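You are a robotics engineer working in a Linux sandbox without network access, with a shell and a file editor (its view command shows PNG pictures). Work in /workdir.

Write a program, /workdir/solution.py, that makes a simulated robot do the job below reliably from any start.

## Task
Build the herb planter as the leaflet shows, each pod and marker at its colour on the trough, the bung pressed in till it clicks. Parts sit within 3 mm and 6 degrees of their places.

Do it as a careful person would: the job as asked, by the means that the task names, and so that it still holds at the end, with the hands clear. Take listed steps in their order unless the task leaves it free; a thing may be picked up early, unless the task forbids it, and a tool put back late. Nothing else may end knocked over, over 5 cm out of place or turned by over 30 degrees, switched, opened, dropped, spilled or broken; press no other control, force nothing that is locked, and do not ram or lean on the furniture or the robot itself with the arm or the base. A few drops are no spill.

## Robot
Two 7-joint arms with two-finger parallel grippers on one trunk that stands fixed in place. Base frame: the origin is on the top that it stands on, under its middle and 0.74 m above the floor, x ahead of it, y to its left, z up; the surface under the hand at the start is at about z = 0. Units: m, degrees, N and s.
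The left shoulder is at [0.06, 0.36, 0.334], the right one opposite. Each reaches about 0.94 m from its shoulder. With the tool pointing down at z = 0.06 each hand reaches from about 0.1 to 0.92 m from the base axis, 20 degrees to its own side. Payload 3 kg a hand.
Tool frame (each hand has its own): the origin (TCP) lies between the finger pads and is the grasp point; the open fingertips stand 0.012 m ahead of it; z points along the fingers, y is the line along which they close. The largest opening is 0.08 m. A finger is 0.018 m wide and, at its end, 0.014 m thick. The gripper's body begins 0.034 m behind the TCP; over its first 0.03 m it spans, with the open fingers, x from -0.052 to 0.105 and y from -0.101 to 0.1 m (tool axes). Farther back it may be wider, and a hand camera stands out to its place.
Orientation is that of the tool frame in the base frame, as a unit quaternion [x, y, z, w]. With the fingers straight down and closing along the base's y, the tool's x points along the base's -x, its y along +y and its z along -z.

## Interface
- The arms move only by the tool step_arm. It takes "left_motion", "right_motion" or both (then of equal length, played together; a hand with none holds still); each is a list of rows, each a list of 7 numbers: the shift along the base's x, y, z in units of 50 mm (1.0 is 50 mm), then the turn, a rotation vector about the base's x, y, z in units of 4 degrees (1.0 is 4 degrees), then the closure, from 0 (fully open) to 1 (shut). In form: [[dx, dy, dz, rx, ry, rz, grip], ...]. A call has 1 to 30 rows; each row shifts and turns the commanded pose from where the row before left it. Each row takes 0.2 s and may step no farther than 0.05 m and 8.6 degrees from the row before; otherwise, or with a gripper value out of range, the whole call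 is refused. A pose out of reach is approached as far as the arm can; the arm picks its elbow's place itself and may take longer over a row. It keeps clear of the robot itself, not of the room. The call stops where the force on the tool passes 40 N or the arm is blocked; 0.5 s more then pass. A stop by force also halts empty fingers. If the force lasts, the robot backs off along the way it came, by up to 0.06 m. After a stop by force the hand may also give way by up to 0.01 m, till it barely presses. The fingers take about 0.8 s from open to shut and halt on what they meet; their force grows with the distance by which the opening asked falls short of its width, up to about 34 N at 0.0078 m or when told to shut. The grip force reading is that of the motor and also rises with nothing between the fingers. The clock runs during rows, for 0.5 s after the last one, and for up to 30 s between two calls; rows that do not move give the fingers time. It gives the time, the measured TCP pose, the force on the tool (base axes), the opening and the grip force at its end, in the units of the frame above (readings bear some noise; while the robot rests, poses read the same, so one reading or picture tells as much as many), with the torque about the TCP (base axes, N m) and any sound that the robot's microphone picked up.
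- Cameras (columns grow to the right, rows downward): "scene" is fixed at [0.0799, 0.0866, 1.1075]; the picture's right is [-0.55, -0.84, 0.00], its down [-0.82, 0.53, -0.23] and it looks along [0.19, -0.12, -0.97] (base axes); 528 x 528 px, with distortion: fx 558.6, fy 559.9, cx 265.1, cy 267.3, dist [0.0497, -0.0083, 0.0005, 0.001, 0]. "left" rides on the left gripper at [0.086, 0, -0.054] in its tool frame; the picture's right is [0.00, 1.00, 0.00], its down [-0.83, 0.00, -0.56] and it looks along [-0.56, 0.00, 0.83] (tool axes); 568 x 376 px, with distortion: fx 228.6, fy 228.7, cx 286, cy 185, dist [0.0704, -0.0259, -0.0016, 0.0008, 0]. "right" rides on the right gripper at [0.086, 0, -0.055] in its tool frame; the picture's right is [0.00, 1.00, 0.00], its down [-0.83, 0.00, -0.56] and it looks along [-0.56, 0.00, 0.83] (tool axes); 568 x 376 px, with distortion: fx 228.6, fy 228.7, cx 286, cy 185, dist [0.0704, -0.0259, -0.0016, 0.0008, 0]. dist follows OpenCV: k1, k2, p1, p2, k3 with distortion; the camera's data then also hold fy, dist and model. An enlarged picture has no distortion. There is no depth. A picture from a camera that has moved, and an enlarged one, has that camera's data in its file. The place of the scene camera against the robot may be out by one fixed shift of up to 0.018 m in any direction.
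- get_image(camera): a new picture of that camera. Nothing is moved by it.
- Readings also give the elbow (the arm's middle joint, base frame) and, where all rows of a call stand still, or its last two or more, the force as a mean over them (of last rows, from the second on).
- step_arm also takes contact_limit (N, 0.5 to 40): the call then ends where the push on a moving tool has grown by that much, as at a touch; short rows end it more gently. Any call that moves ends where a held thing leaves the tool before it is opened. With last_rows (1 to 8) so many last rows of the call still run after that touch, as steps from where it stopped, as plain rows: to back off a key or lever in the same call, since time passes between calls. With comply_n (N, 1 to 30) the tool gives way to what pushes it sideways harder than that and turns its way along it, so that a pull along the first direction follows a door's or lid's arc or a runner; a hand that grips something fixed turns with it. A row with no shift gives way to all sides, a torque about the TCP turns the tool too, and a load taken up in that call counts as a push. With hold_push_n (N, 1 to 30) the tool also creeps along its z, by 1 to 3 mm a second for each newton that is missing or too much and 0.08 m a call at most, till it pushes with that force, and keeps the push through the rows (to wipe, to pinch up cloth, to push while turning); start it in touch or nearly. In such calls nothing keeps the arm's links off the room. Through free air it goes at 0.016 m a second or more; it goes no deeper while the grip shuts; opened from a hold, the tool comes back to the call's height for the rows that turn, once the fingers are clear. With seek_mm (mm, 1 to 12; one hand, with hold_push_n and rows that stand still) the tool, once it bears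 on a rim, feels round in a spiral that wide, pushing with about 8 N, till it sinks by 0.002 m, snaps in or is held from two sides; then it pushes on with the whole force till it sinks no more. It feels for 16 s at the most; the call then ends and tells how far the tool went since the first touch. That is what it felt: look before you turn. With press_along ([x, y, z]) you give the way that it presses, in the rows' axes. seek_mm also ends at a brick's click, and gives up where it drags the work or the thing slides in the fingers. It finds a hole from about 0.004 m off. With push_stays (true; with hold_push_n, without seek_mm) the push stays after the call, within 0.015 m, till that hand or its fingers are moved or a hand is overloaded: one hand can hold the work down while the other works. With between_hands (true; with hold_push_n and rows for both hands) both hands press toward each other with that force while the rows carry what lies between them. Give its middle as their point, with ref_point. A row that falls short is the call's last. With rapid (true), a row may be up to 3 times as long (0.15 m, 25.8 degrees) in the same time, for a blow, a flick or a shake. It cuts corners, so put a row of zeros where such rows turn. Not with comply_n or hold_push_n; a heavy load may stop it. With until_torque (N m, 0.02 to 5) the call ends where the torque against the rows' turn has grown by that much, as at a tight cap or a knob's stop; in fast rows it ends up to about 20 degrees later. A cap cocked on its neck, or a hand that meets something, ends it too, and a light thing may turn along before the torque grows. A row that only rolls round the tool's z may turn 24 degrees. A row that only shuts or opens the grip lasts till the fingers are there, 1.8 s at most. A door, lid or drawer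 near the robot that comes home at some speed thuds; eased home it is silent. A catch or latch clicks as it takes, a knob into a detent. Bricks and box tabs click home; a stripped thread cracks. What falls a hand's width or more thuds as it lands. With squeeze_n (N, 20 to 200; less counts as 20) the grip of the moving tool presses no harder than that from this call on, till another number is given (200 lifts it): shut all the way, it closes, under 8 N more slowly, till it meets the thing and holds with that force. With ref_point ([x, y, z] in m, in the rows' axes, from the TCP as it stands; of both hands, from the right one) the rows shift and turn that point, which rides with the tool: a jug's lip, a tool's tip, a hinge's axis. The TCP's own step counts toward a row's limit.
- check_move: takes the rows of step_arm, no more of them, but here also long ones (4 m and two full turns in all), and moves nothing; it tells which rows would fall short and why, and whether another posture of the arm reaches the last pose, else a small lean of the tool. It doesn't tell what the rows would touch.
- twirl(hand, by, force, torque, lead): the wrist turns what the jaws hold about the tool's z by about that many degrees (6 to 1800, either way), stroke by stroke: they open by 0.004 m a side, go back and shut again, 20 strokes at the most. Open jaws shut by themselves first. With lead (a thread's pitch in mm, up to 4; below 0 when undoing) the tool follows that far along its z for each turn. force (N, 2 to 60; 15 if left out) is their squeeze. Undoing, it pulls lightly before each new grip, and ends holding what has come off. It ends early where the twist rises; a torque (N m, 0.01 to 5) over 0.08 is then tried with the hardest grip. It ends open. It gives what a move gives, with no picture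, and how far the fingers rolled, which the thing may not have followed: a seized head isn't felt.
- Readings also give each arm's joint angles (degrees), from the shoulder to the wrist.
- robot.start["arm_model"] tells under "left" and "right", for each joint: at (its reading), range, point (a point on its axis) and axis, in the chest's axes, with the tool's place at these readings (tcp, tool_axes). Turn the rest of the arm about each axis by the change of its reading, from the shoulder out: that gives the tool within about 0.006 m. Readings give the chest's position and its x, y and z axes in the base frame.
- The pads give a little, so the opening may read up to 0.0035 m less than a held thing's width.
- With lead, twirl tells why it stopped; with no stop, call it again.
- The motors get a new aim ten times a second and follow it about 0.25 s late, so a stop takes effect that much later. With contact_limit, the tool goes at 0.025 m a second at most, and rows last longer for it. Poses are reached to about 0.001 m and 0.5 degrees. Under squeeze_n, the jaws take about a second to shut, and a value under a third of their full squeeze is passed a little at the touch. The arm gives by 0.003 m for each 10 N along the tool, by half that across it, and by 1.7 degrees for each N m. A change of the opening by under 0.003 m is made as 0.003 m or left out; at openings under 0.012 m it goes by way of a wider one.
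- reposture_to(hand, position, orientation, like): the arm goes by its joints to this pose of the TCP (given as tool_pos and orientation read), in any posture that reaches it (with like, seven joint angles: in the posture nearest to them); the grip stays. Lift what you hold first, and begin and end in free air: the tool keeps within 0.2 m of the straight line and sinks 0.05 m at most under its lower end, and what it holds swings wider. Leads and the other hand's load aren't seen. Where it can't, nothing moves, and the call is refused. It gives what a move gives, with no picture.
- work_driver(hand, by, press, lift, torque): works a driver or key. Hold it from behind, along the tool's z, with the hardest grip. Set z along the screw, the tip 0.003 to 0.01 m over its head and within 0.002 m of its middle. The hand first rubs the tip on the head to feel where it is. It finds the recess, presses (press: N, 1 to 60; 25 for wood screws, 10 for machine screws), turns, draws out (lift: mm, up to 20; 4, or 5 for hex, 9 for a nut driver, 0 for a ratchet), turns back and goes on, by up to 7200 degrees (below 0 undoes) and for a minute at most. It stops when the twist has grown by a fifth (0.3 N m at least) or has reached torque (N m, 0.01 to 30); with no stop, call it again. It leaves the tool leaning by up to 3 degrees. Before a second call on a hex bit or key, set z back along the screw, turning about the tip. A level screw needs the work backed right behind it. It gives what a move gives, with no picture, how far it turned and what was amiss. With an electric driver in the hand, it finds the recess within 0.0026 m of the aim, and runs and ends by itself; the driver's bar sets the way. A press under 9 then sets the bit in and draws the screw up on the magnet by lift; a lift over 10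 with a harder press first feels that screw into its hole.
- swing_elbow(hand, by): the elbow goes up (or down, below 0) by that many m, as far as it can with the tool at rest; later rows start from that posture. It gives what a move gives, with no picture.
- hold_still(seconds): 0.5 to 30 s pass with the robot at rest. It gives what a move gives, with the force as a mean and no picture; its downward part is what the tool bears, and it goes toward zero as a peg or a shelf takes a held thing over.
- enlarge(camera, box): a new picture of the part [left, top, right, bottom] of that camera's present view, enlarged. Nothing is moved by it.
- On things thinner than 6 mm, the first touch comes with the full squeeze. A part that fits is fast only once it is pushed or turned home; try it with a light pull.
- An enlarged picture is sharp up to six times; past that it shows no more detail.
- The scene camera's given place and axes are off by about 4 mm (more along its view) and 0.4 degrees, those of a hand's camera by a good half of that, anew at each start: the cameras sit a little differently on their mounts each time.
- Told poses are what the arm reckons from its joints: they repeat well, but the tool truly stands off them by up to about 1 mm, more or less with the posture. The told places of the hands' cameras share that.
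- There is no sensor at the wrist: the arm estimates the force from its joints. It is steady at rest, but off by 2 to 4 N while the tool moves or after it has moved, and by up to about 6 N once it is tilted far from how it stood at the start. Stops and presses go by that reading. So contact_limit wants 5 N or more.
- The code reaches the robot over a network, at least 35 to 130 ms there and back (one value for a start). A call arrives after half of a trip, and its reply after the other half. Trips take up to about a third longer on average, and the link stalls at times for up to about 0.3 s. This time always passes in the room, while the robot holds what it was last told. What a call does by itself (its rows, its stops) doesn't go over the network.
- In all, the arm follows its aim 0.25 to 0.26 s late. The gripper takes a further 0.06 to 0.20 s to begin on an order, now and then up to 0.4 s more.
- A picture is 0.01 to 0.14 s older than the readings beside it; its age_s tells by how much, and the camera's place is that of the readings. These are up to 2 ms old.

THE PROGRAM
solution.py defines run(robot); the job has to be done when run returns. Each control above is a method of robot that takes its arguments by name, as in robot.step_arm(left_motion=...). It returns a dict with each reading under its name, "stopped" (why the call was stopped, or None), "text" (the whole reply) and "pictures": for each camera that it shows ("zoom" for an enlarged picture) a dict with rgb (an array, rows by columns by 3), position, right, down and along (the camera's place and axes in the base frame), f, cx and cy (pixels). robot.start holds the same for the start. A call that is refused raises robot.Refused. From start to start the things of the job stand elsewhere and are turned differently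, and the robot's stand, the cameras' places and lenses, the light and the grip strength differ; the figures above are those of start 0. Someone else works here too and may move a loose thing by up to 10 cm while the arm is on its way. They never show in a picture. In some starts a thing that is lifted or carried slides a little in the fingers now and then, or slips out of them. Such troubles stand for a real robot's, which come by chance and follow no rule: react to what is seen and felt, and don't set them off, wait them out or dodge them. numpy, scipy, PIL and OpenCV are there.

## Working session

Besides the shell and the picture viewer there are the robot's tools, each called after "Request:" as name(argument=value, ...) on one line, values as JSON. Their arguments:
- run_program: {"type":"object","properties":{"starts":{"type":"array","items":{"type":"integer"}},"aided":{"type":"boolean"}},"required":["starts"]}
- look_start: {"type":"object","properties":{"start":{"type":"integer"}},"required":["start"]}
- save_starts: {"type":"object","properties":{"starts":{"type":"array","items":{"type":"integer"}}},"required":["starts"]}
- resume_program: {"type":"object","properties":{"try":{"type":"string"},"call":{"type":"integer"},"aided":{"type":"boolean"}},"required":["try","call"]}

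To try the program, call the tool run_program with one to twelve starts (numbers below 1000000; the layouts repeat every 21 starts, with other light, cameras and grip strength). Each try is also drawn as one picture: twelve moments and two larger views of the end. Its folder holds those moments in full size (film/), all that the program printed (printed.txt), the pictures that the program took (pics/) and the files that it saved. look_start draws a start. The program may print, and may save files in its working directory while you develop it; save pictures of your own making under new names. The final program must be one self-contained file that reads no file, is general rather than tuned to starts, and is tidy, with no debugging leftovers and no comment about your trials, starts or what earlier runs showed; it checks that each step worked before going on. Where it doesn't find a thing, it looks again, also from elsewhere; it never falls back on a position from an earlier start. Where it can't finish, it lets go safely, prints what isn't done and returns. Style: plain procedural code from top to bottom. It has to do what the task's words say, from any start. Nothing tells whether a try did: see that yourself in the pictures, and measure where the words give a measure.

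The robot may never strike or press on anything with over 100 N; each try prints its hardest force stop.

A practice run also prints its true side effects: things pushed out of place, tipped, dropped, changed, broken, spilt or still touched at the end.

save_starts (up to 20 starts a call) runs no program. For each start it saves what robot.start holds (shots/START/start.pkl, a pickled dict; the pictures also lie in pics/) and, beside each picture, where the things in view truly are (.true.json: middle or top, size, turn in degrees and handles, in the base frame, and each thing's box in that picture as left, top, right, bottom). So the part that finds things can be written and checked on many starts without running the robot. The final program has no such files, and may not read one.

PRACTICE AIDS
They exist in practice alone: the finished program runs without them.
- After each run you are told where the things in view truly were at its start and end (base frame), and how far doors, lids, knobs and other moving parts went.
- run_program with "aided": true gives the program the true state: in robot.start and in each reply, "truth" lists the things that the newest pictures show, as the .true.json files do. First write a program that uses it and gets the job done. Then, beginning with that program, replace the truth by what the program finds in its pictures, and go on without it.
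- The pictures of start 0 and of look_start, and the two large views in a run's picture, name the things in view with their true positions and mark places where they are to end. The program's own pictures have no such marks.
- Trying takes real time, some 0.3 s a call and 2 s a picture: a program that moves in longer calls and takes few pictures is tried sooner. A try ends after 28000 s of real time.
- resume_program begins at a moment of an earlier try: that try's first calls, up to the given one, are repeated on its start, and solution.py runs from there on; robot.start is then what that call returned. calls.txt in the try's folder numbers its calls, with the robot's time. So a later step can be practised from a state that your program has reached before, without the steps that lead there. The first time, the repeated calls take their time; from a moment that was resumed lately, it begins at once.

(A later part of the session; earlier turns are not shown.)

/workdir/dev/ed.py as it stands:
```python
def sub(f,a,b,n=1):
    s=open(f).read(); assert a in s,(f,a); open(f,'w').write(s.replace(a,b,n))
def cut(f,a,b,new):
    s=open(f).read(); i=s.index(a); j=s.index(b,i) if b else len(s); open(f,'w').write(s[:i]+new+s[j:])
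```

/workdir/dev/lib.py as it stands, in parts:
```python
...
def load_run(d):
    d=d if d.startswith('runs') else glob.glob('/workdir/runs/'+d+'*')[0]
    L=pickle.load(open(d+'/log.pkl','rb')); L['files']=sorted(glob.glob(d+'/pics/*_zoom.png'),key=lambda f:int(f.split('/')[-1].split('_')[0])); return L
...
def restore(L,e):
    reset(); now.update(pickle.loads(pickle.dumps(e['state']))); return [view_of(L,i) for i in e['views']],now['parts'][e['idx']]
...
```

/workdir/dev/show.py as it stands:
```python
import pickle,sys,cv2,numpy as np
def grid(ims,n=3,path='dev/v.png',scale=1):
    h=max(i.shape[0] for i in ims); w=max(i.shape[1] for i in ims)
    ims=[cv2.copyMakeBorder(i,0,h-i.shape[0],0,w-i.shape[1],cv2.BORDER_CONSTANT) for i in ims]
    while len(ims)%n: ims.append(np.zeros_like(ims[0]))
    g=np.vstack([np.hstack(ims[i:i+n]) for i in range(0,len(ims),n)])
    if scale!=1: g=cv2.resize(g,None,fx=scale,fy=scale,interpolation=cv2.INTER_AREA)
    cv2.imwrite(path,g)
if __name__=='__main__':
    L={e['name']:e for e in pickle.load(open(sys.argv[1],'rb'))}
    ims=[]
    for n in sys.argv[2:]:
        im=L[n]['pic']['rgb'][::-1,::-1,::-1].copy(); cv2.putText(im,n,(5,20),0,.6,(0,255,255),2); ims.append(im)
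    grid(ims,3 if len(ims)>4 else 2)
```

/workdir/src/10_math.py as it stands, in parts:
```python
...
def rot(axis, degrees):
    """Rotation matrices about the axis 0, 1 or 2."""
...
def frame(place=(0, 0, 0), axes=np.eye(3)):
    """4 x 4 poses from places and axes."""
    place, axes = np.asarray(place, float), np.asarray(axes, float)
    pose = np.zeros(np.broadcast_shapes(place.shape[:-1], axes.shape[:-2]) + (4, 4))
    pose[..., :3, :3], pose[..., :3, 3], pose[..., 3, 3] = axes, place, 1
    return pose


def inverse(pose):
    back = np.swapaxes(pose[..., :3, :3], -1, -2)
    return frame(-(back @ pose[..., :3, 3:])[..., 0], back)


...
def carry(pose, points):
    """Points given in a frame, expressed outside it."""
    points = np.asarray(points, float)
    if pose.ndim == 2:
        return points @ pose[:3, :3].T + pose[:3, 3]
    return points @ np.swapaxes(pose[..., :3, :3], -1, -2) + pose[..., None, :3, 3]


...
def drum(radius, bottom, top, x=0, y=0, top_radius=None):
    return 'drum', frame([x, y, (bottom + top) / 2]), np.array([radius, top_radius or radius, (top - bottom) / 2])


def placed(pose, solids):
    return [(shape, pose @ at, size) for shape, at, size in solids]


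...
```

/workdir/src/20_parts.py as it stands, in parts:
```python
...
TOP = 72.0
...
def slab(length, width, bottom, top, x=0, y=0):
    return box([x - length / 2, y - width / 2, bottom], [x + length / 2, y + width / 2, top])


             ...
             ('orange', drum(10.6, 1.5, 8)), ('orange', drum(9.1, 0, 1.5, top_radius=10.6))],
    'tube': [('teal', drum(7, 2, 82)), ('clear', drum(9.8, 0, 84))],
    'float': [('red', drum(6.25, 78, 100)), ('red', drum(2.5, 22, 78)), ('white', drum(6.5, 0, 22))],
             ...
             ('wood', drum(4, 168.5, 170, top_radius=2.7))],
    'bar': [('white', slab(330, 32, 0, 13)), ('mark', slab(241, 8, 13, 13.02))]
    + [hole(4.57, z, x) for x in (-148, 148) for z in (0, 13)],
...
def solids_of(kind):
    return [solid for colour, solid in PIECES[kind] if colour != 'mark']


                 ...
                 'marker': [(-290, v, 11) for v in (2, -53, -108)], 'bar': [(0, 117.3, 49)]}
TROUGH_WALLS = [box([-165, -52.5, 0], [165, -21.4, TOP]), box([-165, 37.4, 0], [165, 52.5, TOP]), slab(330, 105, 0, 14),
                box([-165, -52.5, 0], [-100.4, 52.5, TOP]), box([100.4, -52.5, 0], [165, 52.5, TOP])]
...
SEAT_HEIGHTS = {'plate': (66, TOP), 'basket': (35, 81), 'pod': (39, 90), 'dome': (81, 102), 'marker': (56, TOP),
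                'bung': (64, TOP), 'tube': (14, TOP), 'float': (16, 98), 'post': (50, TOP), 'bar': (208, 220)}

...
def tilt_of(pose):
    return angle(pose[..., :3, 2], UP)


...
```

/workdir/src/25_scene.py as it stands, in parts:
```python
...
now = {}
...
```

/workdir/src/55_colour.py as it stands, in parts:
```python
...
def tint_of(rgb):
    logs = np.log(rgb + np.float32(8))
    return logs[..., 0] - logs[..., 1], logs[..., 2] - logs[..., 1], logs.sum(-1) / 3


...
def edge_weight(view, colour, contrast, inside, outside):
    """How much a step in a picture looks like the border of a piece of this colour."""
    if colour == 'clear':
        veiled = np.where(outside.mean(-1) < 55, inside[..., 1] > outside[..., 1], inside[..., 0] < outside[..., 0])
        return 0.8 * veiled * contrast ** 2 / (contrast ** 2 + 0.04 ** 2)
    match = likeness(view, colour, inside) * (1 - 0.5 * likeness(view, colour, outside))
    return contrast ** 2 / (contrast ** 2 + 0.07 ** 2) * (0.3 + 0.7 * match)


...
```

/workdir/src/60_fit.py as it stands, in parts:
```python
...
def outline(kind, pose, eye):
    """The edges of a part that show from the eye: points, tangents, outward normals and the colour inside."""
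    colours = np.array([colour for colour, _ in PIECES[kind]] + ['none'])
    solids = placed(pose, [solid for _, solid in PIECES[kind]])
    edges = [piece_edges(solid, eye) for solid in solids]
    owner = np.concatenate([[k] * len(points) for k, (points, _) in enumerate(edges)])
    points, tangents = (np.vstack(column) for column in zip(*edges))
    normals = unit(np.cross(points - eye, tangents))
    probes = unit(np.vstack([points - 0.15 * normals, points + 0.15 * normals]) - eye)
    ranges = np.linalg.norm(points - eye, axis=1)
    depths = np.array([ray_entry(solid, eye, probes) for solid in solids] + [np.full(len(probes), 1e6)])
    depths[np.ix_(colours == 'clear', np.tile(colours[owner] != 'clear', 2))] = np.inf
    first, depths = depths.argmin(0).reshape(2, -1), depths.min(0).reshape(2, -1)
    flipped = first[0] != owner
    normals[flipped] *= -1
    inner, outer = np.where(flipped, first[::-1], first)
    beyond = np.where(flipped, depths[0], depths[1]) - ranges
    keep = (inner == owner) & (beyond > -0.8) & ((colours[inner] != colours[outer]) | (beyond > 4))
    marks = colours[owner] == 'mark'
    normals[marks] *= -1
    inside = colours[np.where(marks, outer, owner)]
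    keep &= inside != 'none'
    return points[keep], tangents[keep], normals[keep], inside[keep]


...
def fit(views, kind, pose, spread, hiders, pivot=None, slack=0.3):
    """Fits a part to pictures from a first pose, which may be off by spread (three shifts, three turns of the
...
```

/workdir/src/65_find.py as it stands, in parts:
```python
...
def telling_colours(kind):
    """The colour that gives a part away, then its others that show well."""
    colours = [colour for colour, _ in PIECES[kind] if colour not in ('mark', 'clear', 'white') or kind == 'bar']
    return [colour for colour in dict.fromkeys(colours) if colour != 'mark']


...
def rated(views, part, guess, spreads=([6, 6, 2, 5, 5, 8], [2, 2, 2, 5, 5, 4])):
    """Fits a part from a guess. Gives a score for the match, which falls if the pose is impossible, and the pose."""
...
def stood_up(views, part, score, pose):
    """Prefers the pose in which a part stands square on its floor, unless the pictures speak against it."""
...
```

```bash
cd /workdir && cat runs/026_start0/printed.txt | head -90
```

```text
[ 640   0] == yellow marker: right cost 27 lean 22 yaw 3 at [226. 203.  11.   0. -87.]  (1s)
[ 651   1]    refit 0.38 (was 0.75) [-0.58 -0.75 -1.82] tilt 0.0 free 0.38/1.6
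[ 655   2]    refit 0.54 (was 0.75) [-0.03 -0.02 -0.33] tilt 0.0 free 0.54/0.6
[ 662   2]    held 33.7 [-0.03 -0.34 -0.03  0.11  0.03  0.1 ]
[ 672   2]    glide True [ 307.07 -149.93  160.27]
[ 673   4]    in hand 0.93 bottom [ 0.29  0.25 -0.47] top [ 0.83  0.29 -0.24] turn [ 0.05 -0.73  0.02]
[ 673   4]    trough [ 1.05 -0.52  1.04  0.18]
[ 677   6]    in hand 0.92 bottom [-0.05  0.01  0.04] top [-0.04 -0.01  0.05] turn [-0.03 -0.01  0.  ]
[ 677   6]    trough [ 0.27  0.04  0.25 -0.03]
[ 680   6]      stopped: stopped in row 9 (right hand): touch 
[ 680   6]    sink left 14.5 F [0.1 1.4 0.4] off [0.19 0.27] at [ 65.74 -38.78  70.56] open 33.7
[ 683   6]      stopped: stopped in row 3 (right hand): it sank and bears again, or is held from two sides {'the right tool went since the first touch': [-0.0003, -0.0004, -0.0151]}
[ 683   6]    push moved [ -0.4  -0.4 -15. ] F [-0.1  1.7  1.4]
[ 685   6]    sink left -0.6 F [0.4 2.1 3.6] off [0.1 0. ] at [ 66.16 -38.92  55.48] open 33.7
[ 688   7]    trough [-0.15 -0.02  0.12 -0.01]
[ 688   7]    confirm 0.81 [ 0.18 -0.87 -0.83 -0.55  0.03 -0.06]
      truth chives marker [-0.14 -0.25  1.18] [0.056, 0.102] 0
[ 688   7] == bung: left cost 10 lean 0 yaw 10 at [ 228. -241.   10.    0.  115.]  (1s)
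[ 705   8]    refit 0.46 (was 0.64) [ 1.16 -0.91  0.75] tilt 0.0 free 0.46/0.5
[ 709   9]    refit 0.55 (was 0.64) [-0.32 -0.03 -0.65] tilt 0.0 free 0.55/0.7
[ 717   9]    held 26.6 [-0.02 -0.05  0.38 -0.12 -0.   -0.08]
[ 721  11]    in hand 0.59 bottom [-0.55  0.21  0.65] top [-0.42  0.21  0.65] turn [ 0.   -0.36 -0.  ]
[ 721  11]    trough [ 0.05 -0.03  0.92  0.1 ]
[ 724  13]    in hand 0.66 bottom [ 0.12 -0.   -0.06] top [ 0.16 -0.04 -0.06] turn [-0.09 -0.12 -0.  ]
[ 724  13]    trough [-0.18  0.13 -0.02 -0.01]
[ 727  13]      stopped: stopped in row 14 (left hand): touch 
[ 727  13]    sink left 5.7 F [-0.5  0.   1.8] off [ 0.41 -0.93] at [-120.06  -29.62   69.69] open 26.6
[ 734  13]      stopped: stopped in row 3 (left hand): it sank and bears again, or is held from two sides {'the left tool went since the first touch': [0.0004, -0.0006, -0.0017]}
[ 734  13]    push moved [ 0.1 -0.3 -1.9] F [-0.6 -0.5  1. ]
[ 735  13]      stopped: stopped in row 4 (left hand): touch 
[ 735  13]    sink left 3.9 F [-0.4 -0.5  0.9] off [0. 0.] at [-120.02  -29.72   67.89] open 26.6
[ 751  13]      stopped: stopped in row 14 (left hand): touch 
[ 751  13]    sink left 4.7 F [-1.2 -0.6  1.6] off [-0.01 -0.08] at  open 0.0
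[ 754  13]      stopped: None {'heard': 'snap'}
[ 754  13]    push moved [-0.1  0.7 -4.5] F [-8.4 11.7 28.5]
[ 755  14]    trough [ 0.38  0.12 -0.03 -0.02]
[ 755  14]    confirm 0.82 [ 0.64  0.71  0.94  0.34  0.11 -0.  ]
      truth basil marker [ -6.87 -56.14   4.4 ] [0.056, 0.102] 0
[ 755  14] == tube: right cost 17 lean 8 yaw -37 at [238. 268.  10.   0.  23.]  (2s)
[ 770  15]    refit 0.24 (was 0.48) [-7.1   4.27 -3.11] tilt 4.8 free 0.24/4.8
[ 775  16]    refit 0.36 (was 0.48) [ 2.65 -2.4   3.33] tilt 0.1 free 0.36/6.0
[ 783  16]    held 19.2 [ 0.03  0.09 -0.35  0.07  0.03  0.01]
[ 788  18]    in hand 0.32 bottom [-1.03  0.2   0.29] top [-0.6   0.38  0.24] turn [ 0.13 -0.3  -0.02]
[ 788  18]    trough [-0.14 -0.33 -0.59 -0.09]
[ 791  20]    in hand 0.39 bottom [-0.04 -0.08  8.15] top [1.79 0.06 7.94] turn [ 0.09 -1.25 -0.06]
[ 791  20]    trough [-0.11  0.44 -0.03 -0.07]
[ 793  22]    in hand 0.38 bottom [ 0.84 -0.04 -0.13] top [ 0.14  0.01 -0.05] turn [ 0.03  0.48 -0.  ]
[ 793  22]    trough [ 0.14 -0.42 -0.12  0.05]
[ 797  22]      stopped: stopped in row 13 (right hand): touch 
[ 797  22]    sink left 50.7 F [-0.2 -0.9  0.3] off [0.04 0.08] at [120.8  -29.88  64.7 ] open 19.2
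ADJUST tube 50.69560461597449
[ 798  22]      stopped: None {'heard': 'thud'}
[ 800  23]    trough [-0.11  0.07  0.05  0.03]
[ 800  23]    confirm 0.11 [ 0.17 -0.03  0.3  -0.04 -0.36  0.  ]
      truth chives marker [-11.73  53.22  24.13] [0.056, 0.102] 0
[ 800  23] == float: right cost 15 lean 7 yaw 43 at [302. 272.  10.   0.  28.]  (1s)
[ 807  24]    refit 0.39 (was 0.78) [-1.33 -0.37 -0.78] tilt 0.1 free 0.39/0.7
[ 812  25]    refit 0.48 (was 0.78) [0.38 0.12 0.72] tilt 0.0 free 0.48/0.5
[ 820  25]    held 12.2 [-0.05  0.08  0.05  0.05 -0.11  0.17]
[ 825  27]    in hand 0.49 bottom [ 0.9   0.22 -0.57] top [ 0.06  0.3  -0.45] turn [ 0.04  0.49 -0.01]
[ 825  27]    trough [-0.25 -0.25  0.01  0.03]
[ 828  29]    in hand 0.46 bottom [-0.07  0.08  0.06] top [-0.02 -0.04  0.05] turn [-0.07 -0.03  0.01]
[ 828  29]    trough [-0.07 -0.25  0.    0.04]
[ 837  29]    sink left -1.2 F [ 0.3  0.  -0.3] off [ 0.   -0.36] at [121.32 -29.84  65.98] open 12.2
deeper -17.12029652459043
[ 847  30]    trough [ 0.06  0.3  -0.17 -0.07]
[ 847  30]    confirm 0.08 [-2.47 -4.44 -0.88 -1.44  1.88  0.  ]
      truth level float [  0.34  -0.93 -47.93] [0.018, 0.118] 0
[ 847  30] == post: left cost 8 lean 0 yaw 132 at [405. 211.  10.   0.  42.]  (1s)
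[ 859  31]    refit 0.39 (was 0.82) [ 0.11 -0.32 -0.36] tilt 0.0 free 0.39/0.1
[ 864  32]    refit 0.50 (was 0.82) [0.15 0.04 0.07] tilt 0.0 free 0.49/0.4
[ 871  32]    held 14.1 [-0.75 -0.24  0.02 -0.09  0.18 -0.01]
[ 876  34]    in hand 0.71 bottom [0.17 0.59 0.09] top [-0.31  0.05  0.09] turn [-0.18  0.16  0.  ]
[ 876  34]    trough [0.02 1.11 1.23 0.  ]
[ 878  36]    in hand 0.74 bottom [ 0.01 -0.03 -0.05] top [ 0.09  0.04 -0.05] turn [ 0.02 -0.03  0.  ]
[ 878  36]    trough [ 0.08 -0.35  0.22  0.05]
[ 884  36]    sink left -1.3 F [0.  0.3 0.5] off [-0.16 -0.21] at [148.33   8.    48.73] open 14.1
deeper -17.27306680782931
ADJUST post -17.27306680782931
[ 893  37]    trough [-0.19 -0.06 -0.13  0.01]
[ 893  37]    confirm 0.39 [ 1.41  0.98 -0.35  0.53 -0.88  0.  ]
      truth level float [-39.87  23.99 -66.96] [0.018, 0.118] 0
[ 893  37] == post: left cost 6 lean 0 yaw 139 at [402. 276.  10.   0.  34.]  (1s)
[ 900  38]    refit 0.41 (was 0.93) [ 0.17 -0.54 -0.44] tilt 0.0 free 0.41/0.1
[ 905  39]    refit 0.54 (was 0.93) [-0.05 -0.09  0.09] tilt 0.0 free 0.54/0.2
[ 913  39]    held 14.1 [-0.   -0.25  0.05 -0.1  -0.17 -0.09]
[ 915  41]    in hand 0.71 bottom [ 0.35 -0.06  0.05] top [-0.6   0.07  0.05] turn [0.04 0.32 0.  ]
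[ 915  41]    trough [-0.07 -0.6  -0.41 -0.06]
[ 917  43]    in hand 0.74 bottom [0.07 0.12 0.09] top [0.01 0.06 0.09] turn [-0.02  0.02  0.  ]
[ 917  43]    trough [ 0.18 -0.13  0.13  0.02]
```

View /workdir/runs/026_start0/film.png

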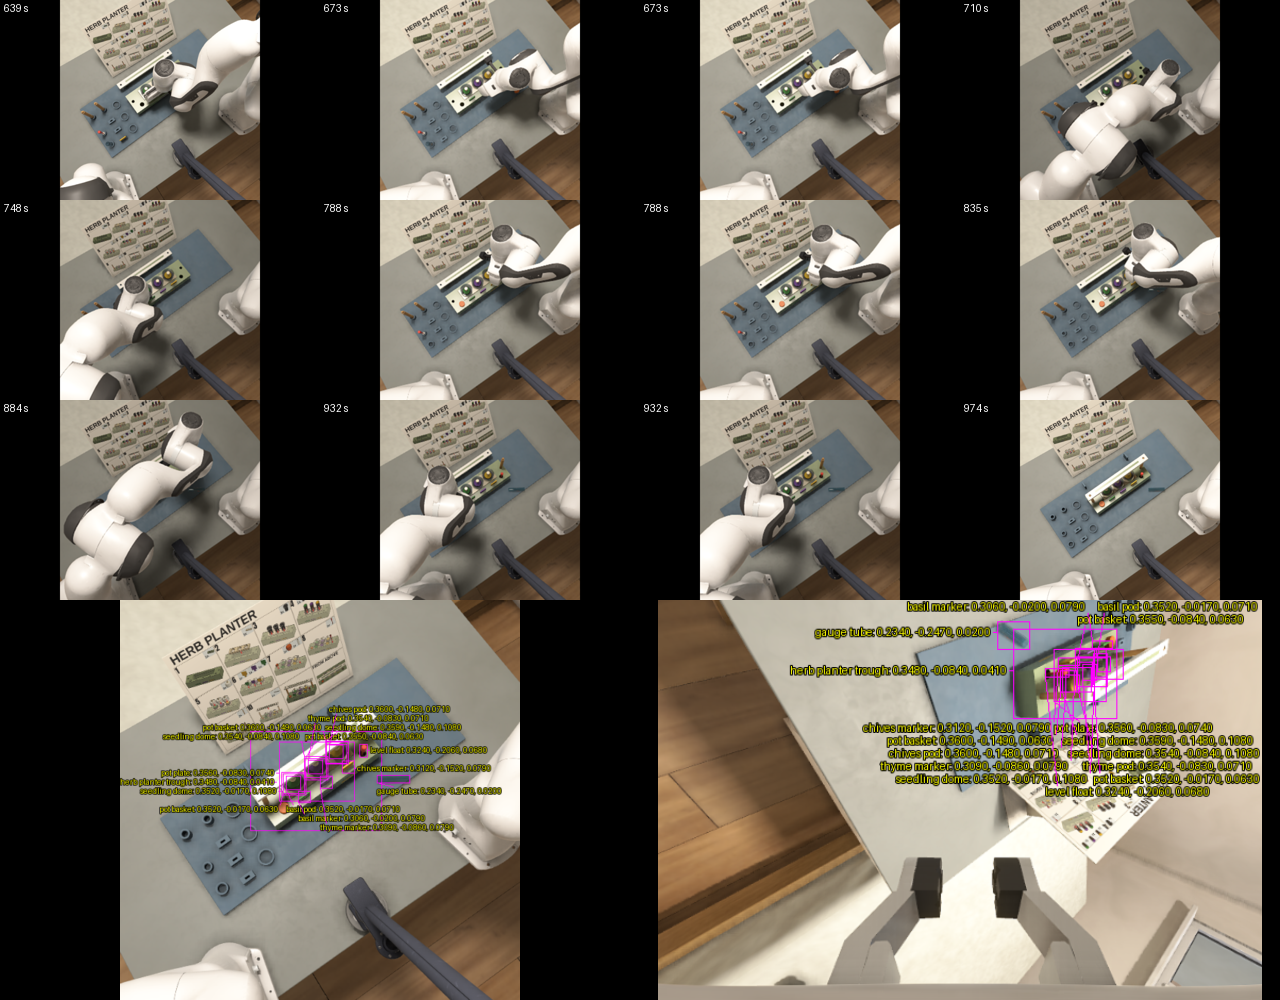

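```bash
cd /workdir && export OMP_NUM_THREADS=1 && cat dev/ov.py && python3 dev/ov.py 026 15 16 17 18 19 20
```

```text
exec(open('/workdir/dev/lib.py').read())
L=load_run(sys.argv[1]); ims=[]
for i in map(int,sys.argv[2:]):
    i-=1; E=[e for e in L['fits'] if e['views'][-1]==i or (i in e['views'] and e['tag']!='refit')]
    reset(); now.update(L['world']); v=view_of(L,i); items=[]
    for e in E:
        restore(L,e); items.append(('trough',e['result'][1]) if e['tag']=='trough' else (e['kind'],e['result'][1] if 'result' in e else e['pose']))
    ims.append(label(draw(v,items),str(i+1)+' '+' '.join(e['tag'] for e in E)))
grid(ims,3 if len(ims)>4 else 2)
```

View /workdir/dev/v.png

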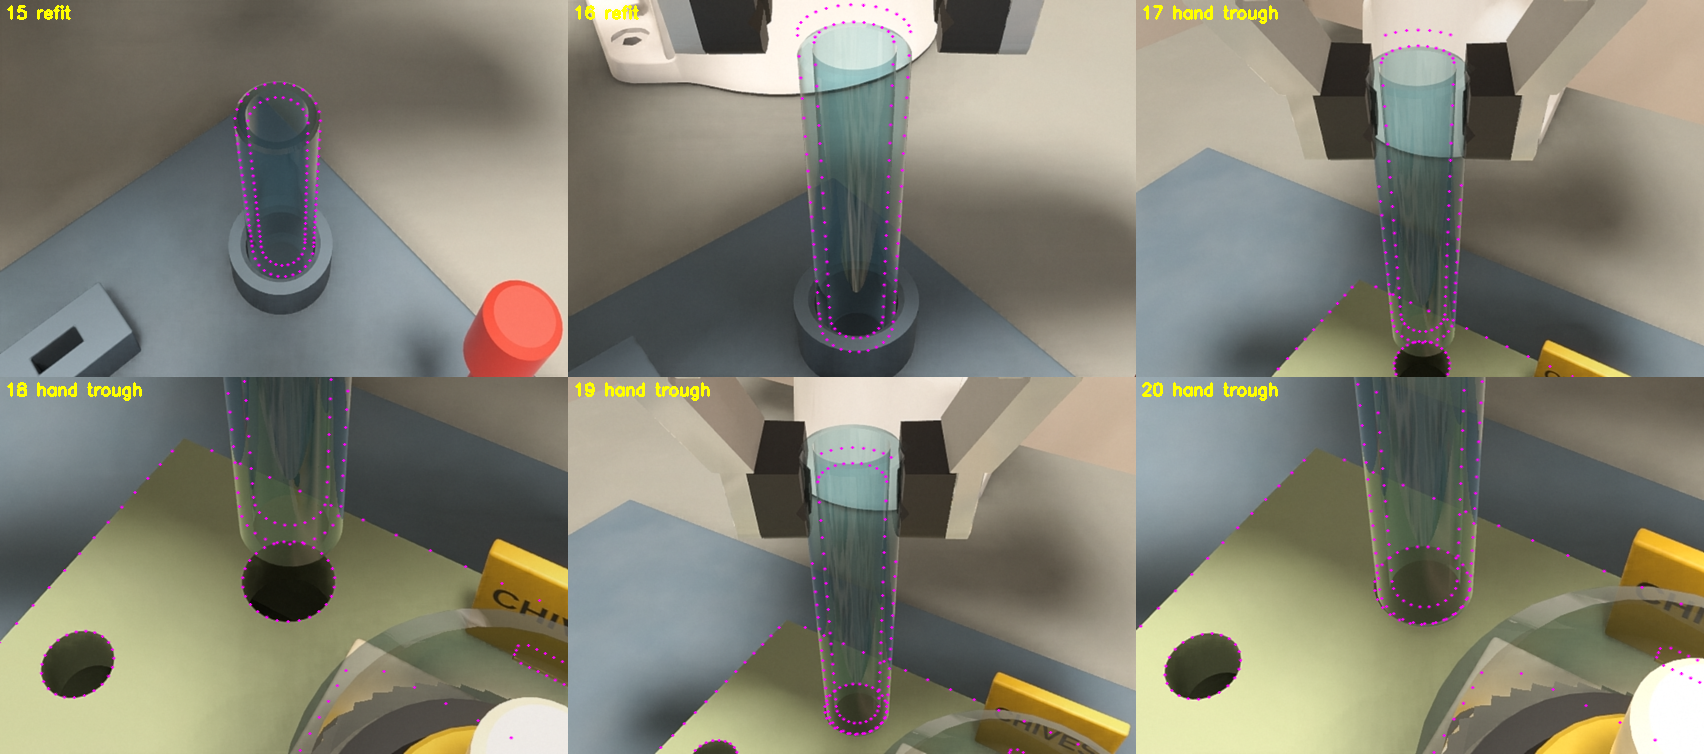

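```bash
cd /workdir && export OMP_NUM_THREADS=1 && python3 dev/ov.py 026 14 37 44 46 47 48 49 50 51
```

```text
(no output)
```

View /workdir/dev/v.png

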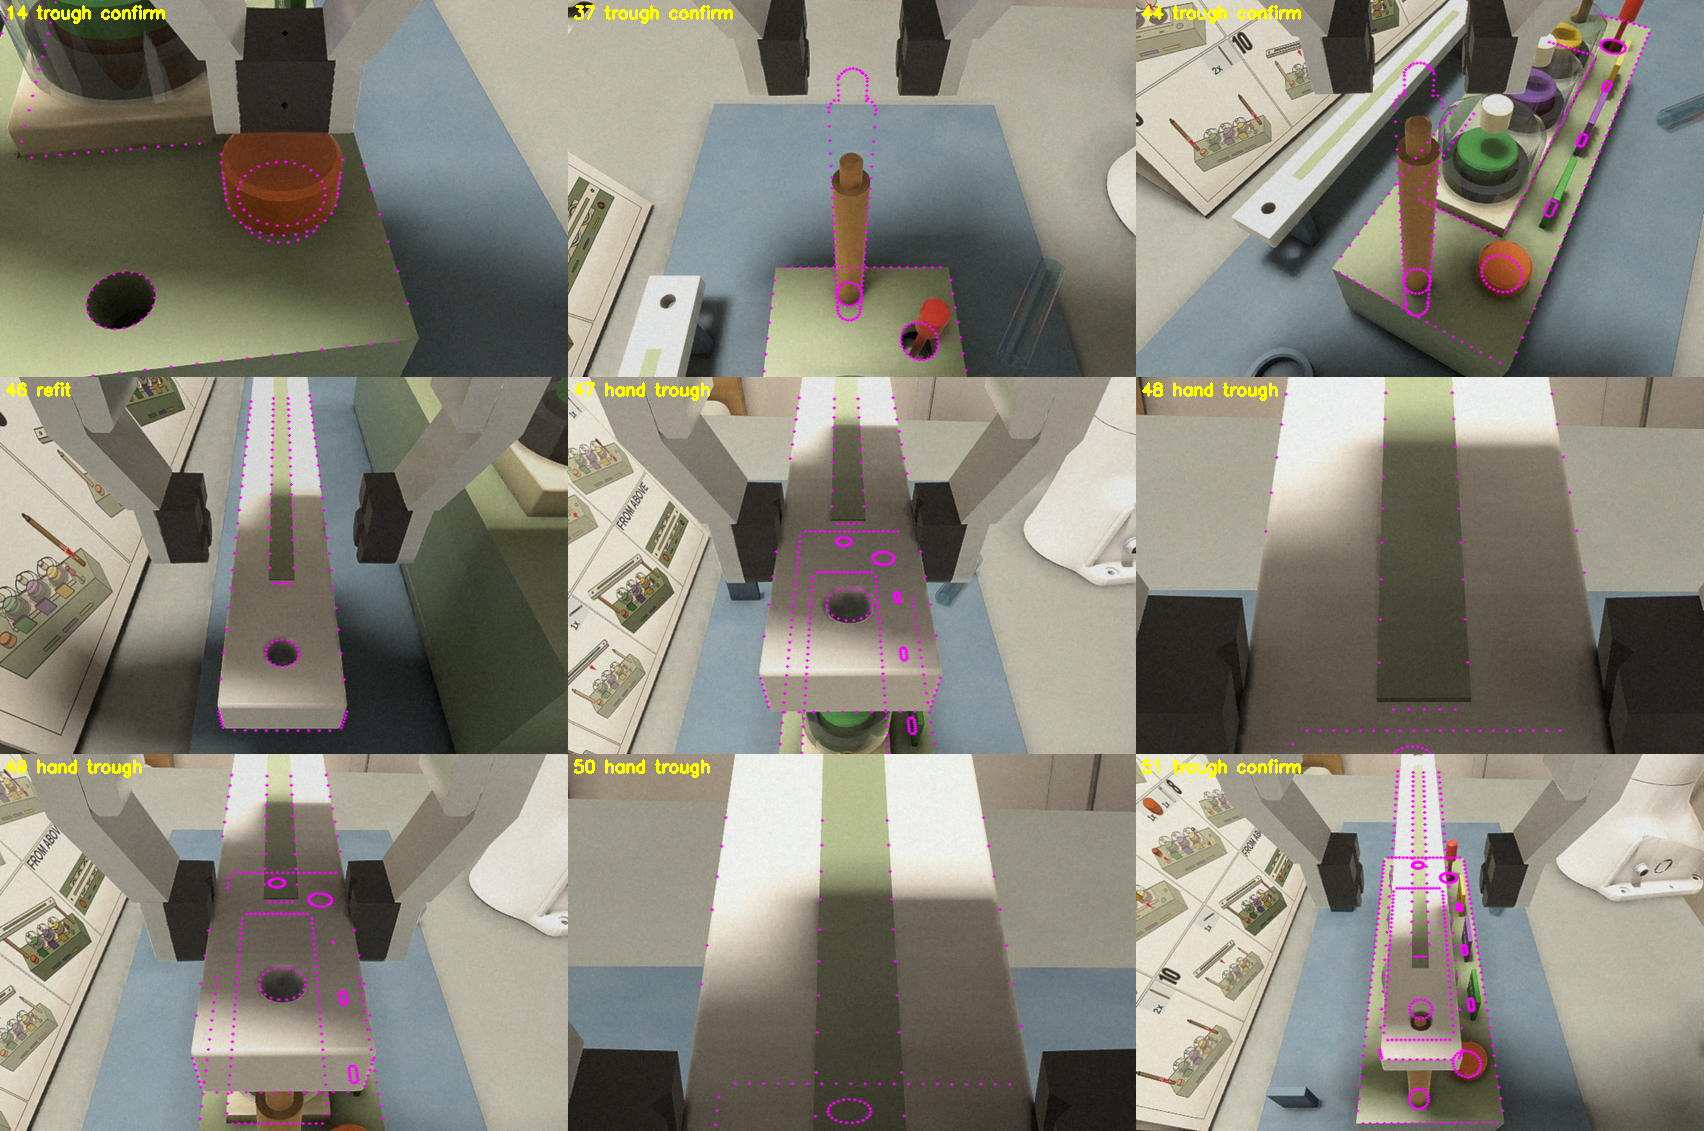

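```bash
cd /workdir && export OMP_NUM_THREADS=1 && cat > dev/q1.py <<'E'
exec(open('/workdir/dev/lib.py').read())
L=load_run('026')
for e in L['fits']:
    if e['tag']=='confirm' and e['kind'] in('post','bar','bung'):
        V,p=restore(L,e); z={'post':18,'bar':176,'bung':64}[e['kind']]
        pose=p['pose'].copy(); pose[2,3]=z
        H=[s for q in now['parts'] if q is not p and q['kind'] not in('post','bar','float','tube') for s in placed(q['pose'],solids_of(q['kind']))]+placed(now['trough'],TROUGH_WALLS)
        for sp in ([2,2,4,1,1,1],[1,1,2,1,1,1]):
            pose,s,n=fit(V,e['kind'],pose,sp,H,slack=.2)
        print(e['kind'],carry(inverse(now['trough']),pose[:3,3]),tilt_of(pose),s,n)
T=[e[2] for e in L['events'] if e[2]]
print([t for t in T[0] if 'tube' in t['name']],[t for t in T[-1] if 'tube' in t['name']])
ims=[]
for i,b in ((14,(200,60,370,330)),(15,(200,0,370,376)),(16,(200,20,370,376)),(17,(200,0,370,260)),(19,(200,0,370,270)),(36,(410,240,510,376))):
    im=cv2.imread(L['files'][i])[::-1,::-1][b[1]:b[3],b[0]:b[2]]
    k=900/im.shape[0]; ims.append(cv2.resize(im,(int(im.shape[1]*k),900),interpolation=cv2.INTER_CUBIC)[:,:][:, max(0,int(im.shape[1]*k)//2-190):int(im.shape[1]*k)//2+190])
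cv2.imwrite('dev/v.png',np.hstack(ims))
E
python3 dev/q1.py
```

```text
bung [-122.61  -29.74   65.87] 0.26836078121247214 0.8351092403133875 27
post [146.59   8.01  17.58] 0.6158609217314174 0.8601382541400912 67
post [-146.25    9.03   17.46] 0.5999793765809529 0.8491303067932985 66
bar [  1.23   7.72 175.07] 0.1223282710306718 0.5370017613709128 172
[{'name': 'gauge tube', 'centre': [0.237, 0.267, 0.052], 'size': [0.02, 0.02, 0.084], 'yaw': -87.0, 'tilt': 0, 'foot_top_z': [0.01, 0.094]}] [{'name': 'gauge tube', 'centre': [0.234, -0.247, 0.02], 'size': [0.02, 0.02, 0.084], 'yaw': 148.0, 'tilt': 90, 'foot_top_z': [0.01, 0.03]}]
```

View /workdir/dev/v.png

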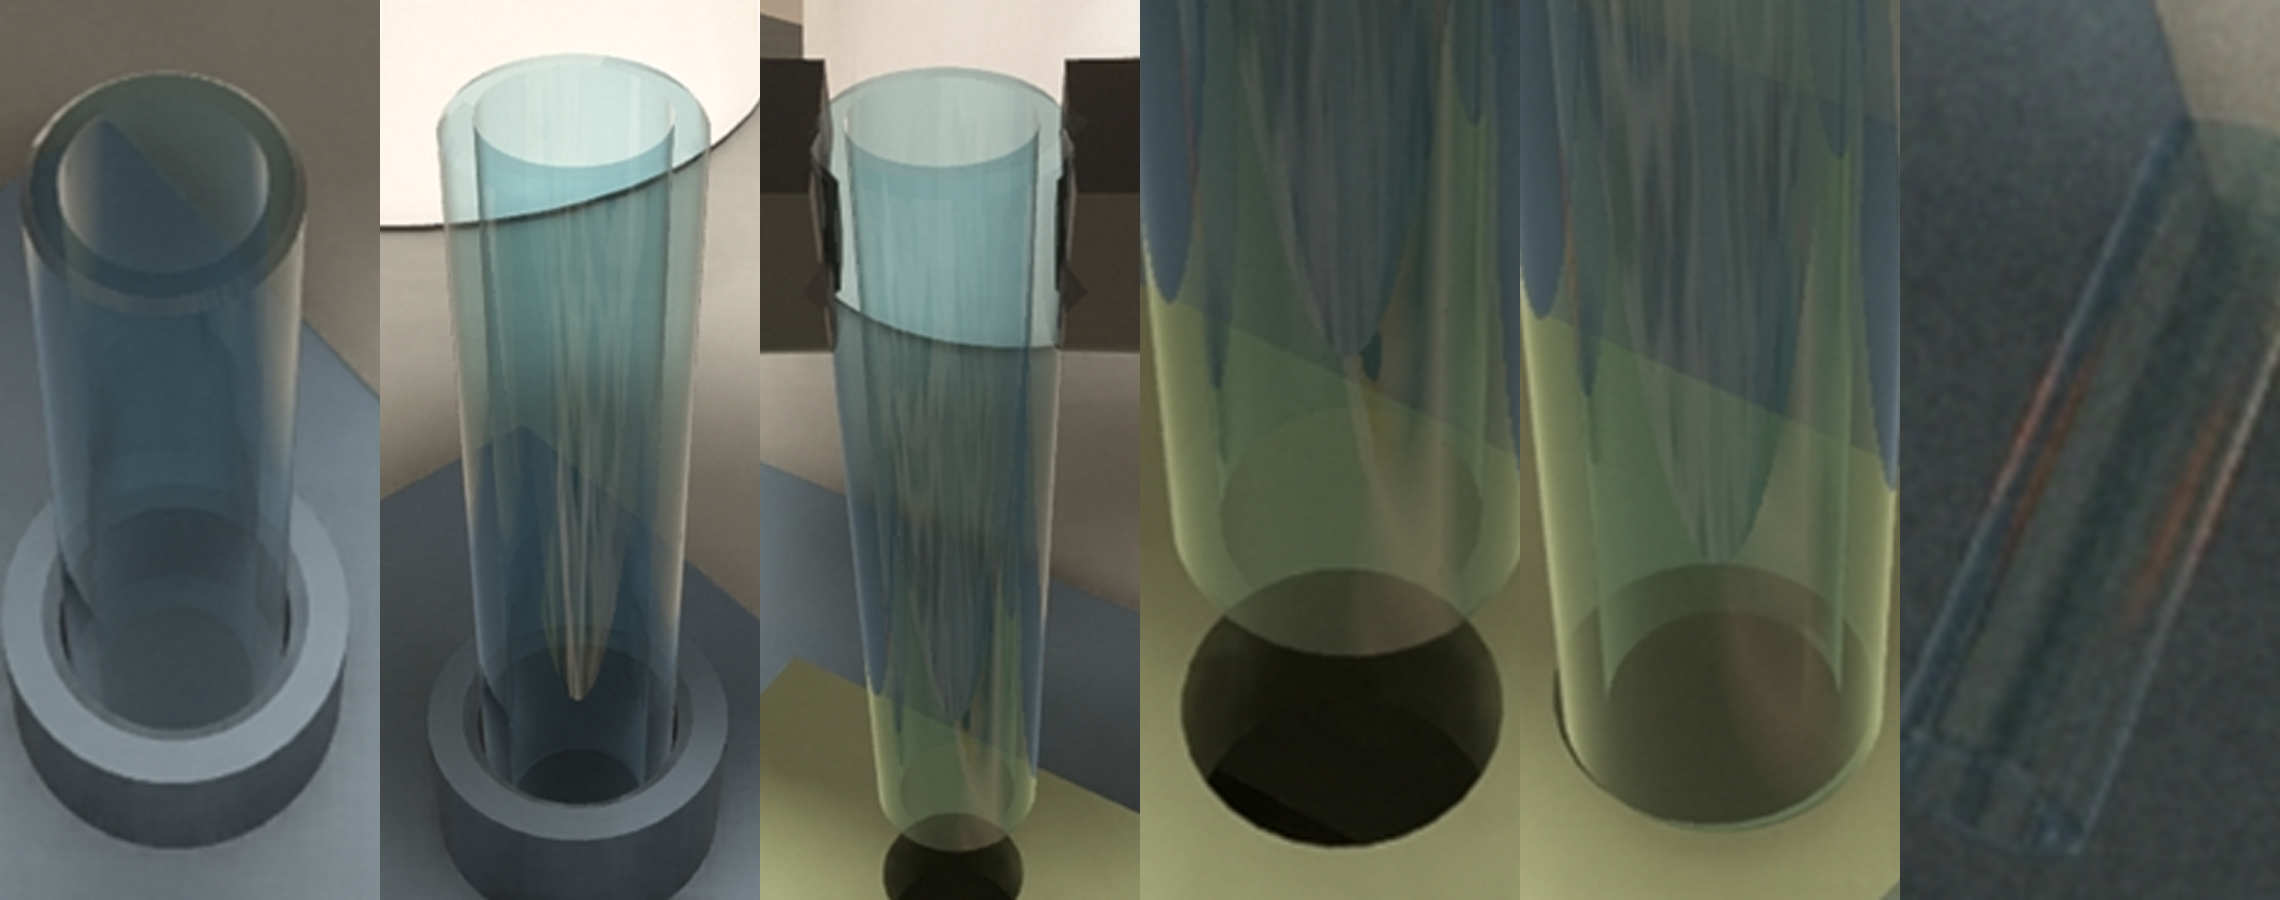

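```bash
cd /workdir && export OMP_NUM_THREADS=1 && python3 - <<'E'
exec(open('dev/ed.py').read())
sub('src/20_parts.py',"'tube': (14, TOP), 'float': (16, 98), 'post': (50, TOP), 'bar': (208, 220)}","'tube': (18, TOP), 'float': (18, 102), 'post': (18, TOP), 'bar': (176, 188)}")
sub('src/20_parts.py',"'tube': [('teal', drum(7, 2, 82)), ('clear', drum(9.8, 0, 84))],","'tube': [('teal', drum(7.2, 0, 84)), ('glass', drum(9.8, 0.3, 83.7))],")
sub('src/20_parts.py',"slab(241, 8, 13, 13.02)","slab(240, 8, 13.4, 13.42)")
sub('src/20_parts.py',"slab(330, 105, 0, 14)","slab(330, 105, 0, 18)")
sub('src/60_fit.py',"depths[np.ix_(colours == 'clear', np.tile(colours[owner] != 'clear', 2))] = np.inf","clear = np.isin(colours, ('clear', 'glass'))\n    depths[np.ix_(clear, np.tile(~clear[owner], 2))] = np.inf")
sub('src/65_find.py',"('mark', 'clear', 'white')","('mark', 'clear', 'glass', 'white')")
sub('src/55_colour.py',"    if colour == 'clear':\n","    if colour in ('glass', 'teal'):\n        return glass_weight(view, colour, contrast, inside, outside)\n    if colour == 'clear':\n")
E
cat > dev/q2.py <<'E'
exec(open('/workdir/dev/lib.py').read())
L=load_run('026'); rng=np.random.default_rng(0)
def mk(c0,cmax,teal):
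    def g(view,colour,contrast,inside,outside):
        w=contrast**2/(contrast**2+c0**2)/(1+(contrast/cmax)**4)
        if teal and colour=='teal':
            ri,ro=tint_of(inside)[0],tint_of(outside)[0]; w=w*(0.6+0.4*np.tanh((ro-ri)/0.02))
        return 0.8*w
    return g
E=[e for e in L['fits'] if e['kind']=='tube' and e['tag'] in('refit','hand')]
if __name__=='__main__':
  for args in ((.03,9,0),(.03,.35,0),(.02,.35,0),(.05,.35,0),(.03,.35,1),(.03,.2,1)):
    glass_weight=mk(*args); print(args)
    for e in E:
        V,p=restore(L,e); R=[]
        for k in range(8):
            if e['tag']=='refit':
                pose=frame(np.array([237,267,10])+rng.normal(0,1,3)*[2,2,.5]); s,pose=stood_up(V,p,*rated(V,p,pose,[[6,6,2,5,5,8],[2,2,1.5,4,4,3]])); R.append([*(carry(pose,[[0,0,0],[0,0,84]])-[[237,267,10],[237,267,94]]).ravel(),s])
            else:
                tool=V[0]['tool']; g=E[2]['prior']; pose=tool@frame(rng.normal(0,1,3)*[2,0,3],rot(1,rng.normal(0,2)))@g
                for sp in ([5,1,7,2,12,3],[1.5,.6,1.5,1,3,1]): pose,s,_=fit(V,'tube',pose,sp,[],tool,.15)
                R.append([*(carry(inverse(tool)@pose,[[0,0,0],[0,0,84]])-carry(g,[[0,0,0],[0,0,84]])).ravel(),s])
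        R=np.array(R); print('  ',e['tag'],np.median(R,0),R.std(0))
E
python3 dev/q2.py
```

```text
(0.03, 9, 0)
   refit [-0.84  0.96 -1.11 -0.81  0.98 -1.11  0.51] [0.03 0.02 0.03 0.03 0.02 0.03 0.  ]
   refit [-0.84  1.09 -1.32 -0.83  1.09 -1.32  0.57] [0.02 0.02 0.01 0.02 0.02 0.01 0.  ]
   hand [ 3.58 -0.02  0.63  4.51  0.33  0.51  0.63] [0.01 0.   0.01 0.03 0.   0.01 0.  ]
   hand [ 3.41 -0.08  0.58  4.76  0.37  0.41  0.58] [0.79 0.15 0.75 2.06 0.09 1.   0.02]
   hand [5.99 0.02 0.88 1.8  0.27 1.55 0.58] [1.46 0.17 2.72 1.16 0.04 2.55 0.01]
(0.03, 0.35, 0)
   refit [-0.9   1.01 -1.18 -0.85  1.04 -1.18  0.44] [0.51 0.39 0.9  0.53 0.37 0.9  0.04]
   refit [-3.46  3.17 -2.62 -3.39  3.23 -2.62  0.45] [0.04 0.04 0.01 0.05 0.03 0.01 0.  ]
   hand [-0.58  0.09  3.26 -0.31  0.6   3.23  0.46] [0.05 0.05 0.13 0.36 0.03 0.17 0.  ]
   hand [ 0.05  0.16  3.34 -1.71  0.61  3.72  0.45] [1.42 0.06 5.59 0.78 0.06 5.73 0.  ]
   hand [-1.35  0.16  3.41  0.02  0.46  3.68  0.46] [4.62 0.58 3.02 1.64 0.09 2.82 0.01]
(0.02, 0.35, 0)
   refit [-0.92  1.02 -1.21 -0.87  1.05 -1.21  0.46] [1.02 0.91 0.17 1.04 0.87 0.17 0.02]
   refit [-3.62  3.34 -2.59 -3.59  3.31 -2.59  0.48] [1.6  1.21 0.37 1.19 0.93 0.2  0.  ]
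   hand [-0.63  0.13  3.46 -0.88  0.54  3.5   0.49] [1.12 0.04 0.18 1.32 0.05 0.51 0.  ]
   hand [-1.04  0.11  3.44 -1.49  0.61  3.65  0.49] [6.37 0.51 1.19 1.5  0.28 1.08 0.01]
   hand [-1.64  0.19  3.29 -0.8   0.39  3.49  0.5 ] [1.54 0.1  7.2  1.78 0.16 7.15 0.01]
(0.05, 0.35, 0)
   refit [-0.84  0.96 -1.07 -0.8   0.99 -1.07  0.38] [0.01 0.01 0.02 0.01 0.01 0.02 0.  ]
   refit [-3.06  2.89 -2.43 -3.01  2.91 -2.43  0.41] [0.02 0.02 0.01 0.02 0.01 0.01 0.  ]
   hand [-0.52  0.06  3.17 -0.07  0.62  3.11  0.4 ] [0.25 0.02 0.14 0.32 0.02 0.16 0.  ]
   hand [ 1.5   0.24  3.21 -1.87  0.52  3.73  0.38] [1.17 0.16 2.38 1.24 0.08 2.08 0.01]
   hand [ 1.65  0.35  2.98 -1.31  0.42  3.45  0.4 ] [1.12 0.07 2.36 1.39 0.02 2.06 0.  ]
(0.03, 0.35, 1)
   refit [-0.83  0.96 -1.13 -0.81  0.95 -1.13  0.4 ] [0.02 0.02 0.04 0.02 0.02 0.04 0.  ]
   refit [-3.64  3.37 -2.65 -3.61  3.38 -2.65  0.43] [0.03 0.02 0.02 0.02 0.03 0.02 0.  ]
   hand [-0.61  0.07  3.12  0.08  0.57  3.04  0.43] [0.73 0.07 0.2  0.84 0.04 0.34 0.  ]
   hand [ 0.56  0.11  3.69 -2.56  0.49  4.18  0.41] [0.88 0.01 2.99 1.68 0.01 2.65 0.01]
   hand [-0.61  0.26  3.35 -0.93  0.29  3.36  0.43] [1.69 0.07 5.41 0.84 0.09 5.63 0.  ]
(0.03, 0.2, 1)
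   refit [-1.75  1.61 -1.16 -0.89  0.98 -1.26  0.32] [2.56 2.16 0.96 0.9  0.79 0.93 0.03]
   refit [-3.83  3.48 -2.64 -3.8   3.48 -2.64  0.33] [0.33 0.23 0.49 0.34 0.22 0.49 0.02]
   hand [-19.01   0.18   6.29  -3.2    0.22   5.81   0.3 ] [8.87 1.18 1.86 1.96 0.57 1.52 0.02]
   hand [-17.23   0.15   6.46  -2.28   0.47   5.99   0.3 ] [7.68 1.13 4.15 7.93 0.16 4.26 0.01]
   hand [-2.71  0.28  3.99 -2.33  0.37  4.19  0.34] [6.57 0.99 6.86 2.75 0.12 6.79 0.02]
```

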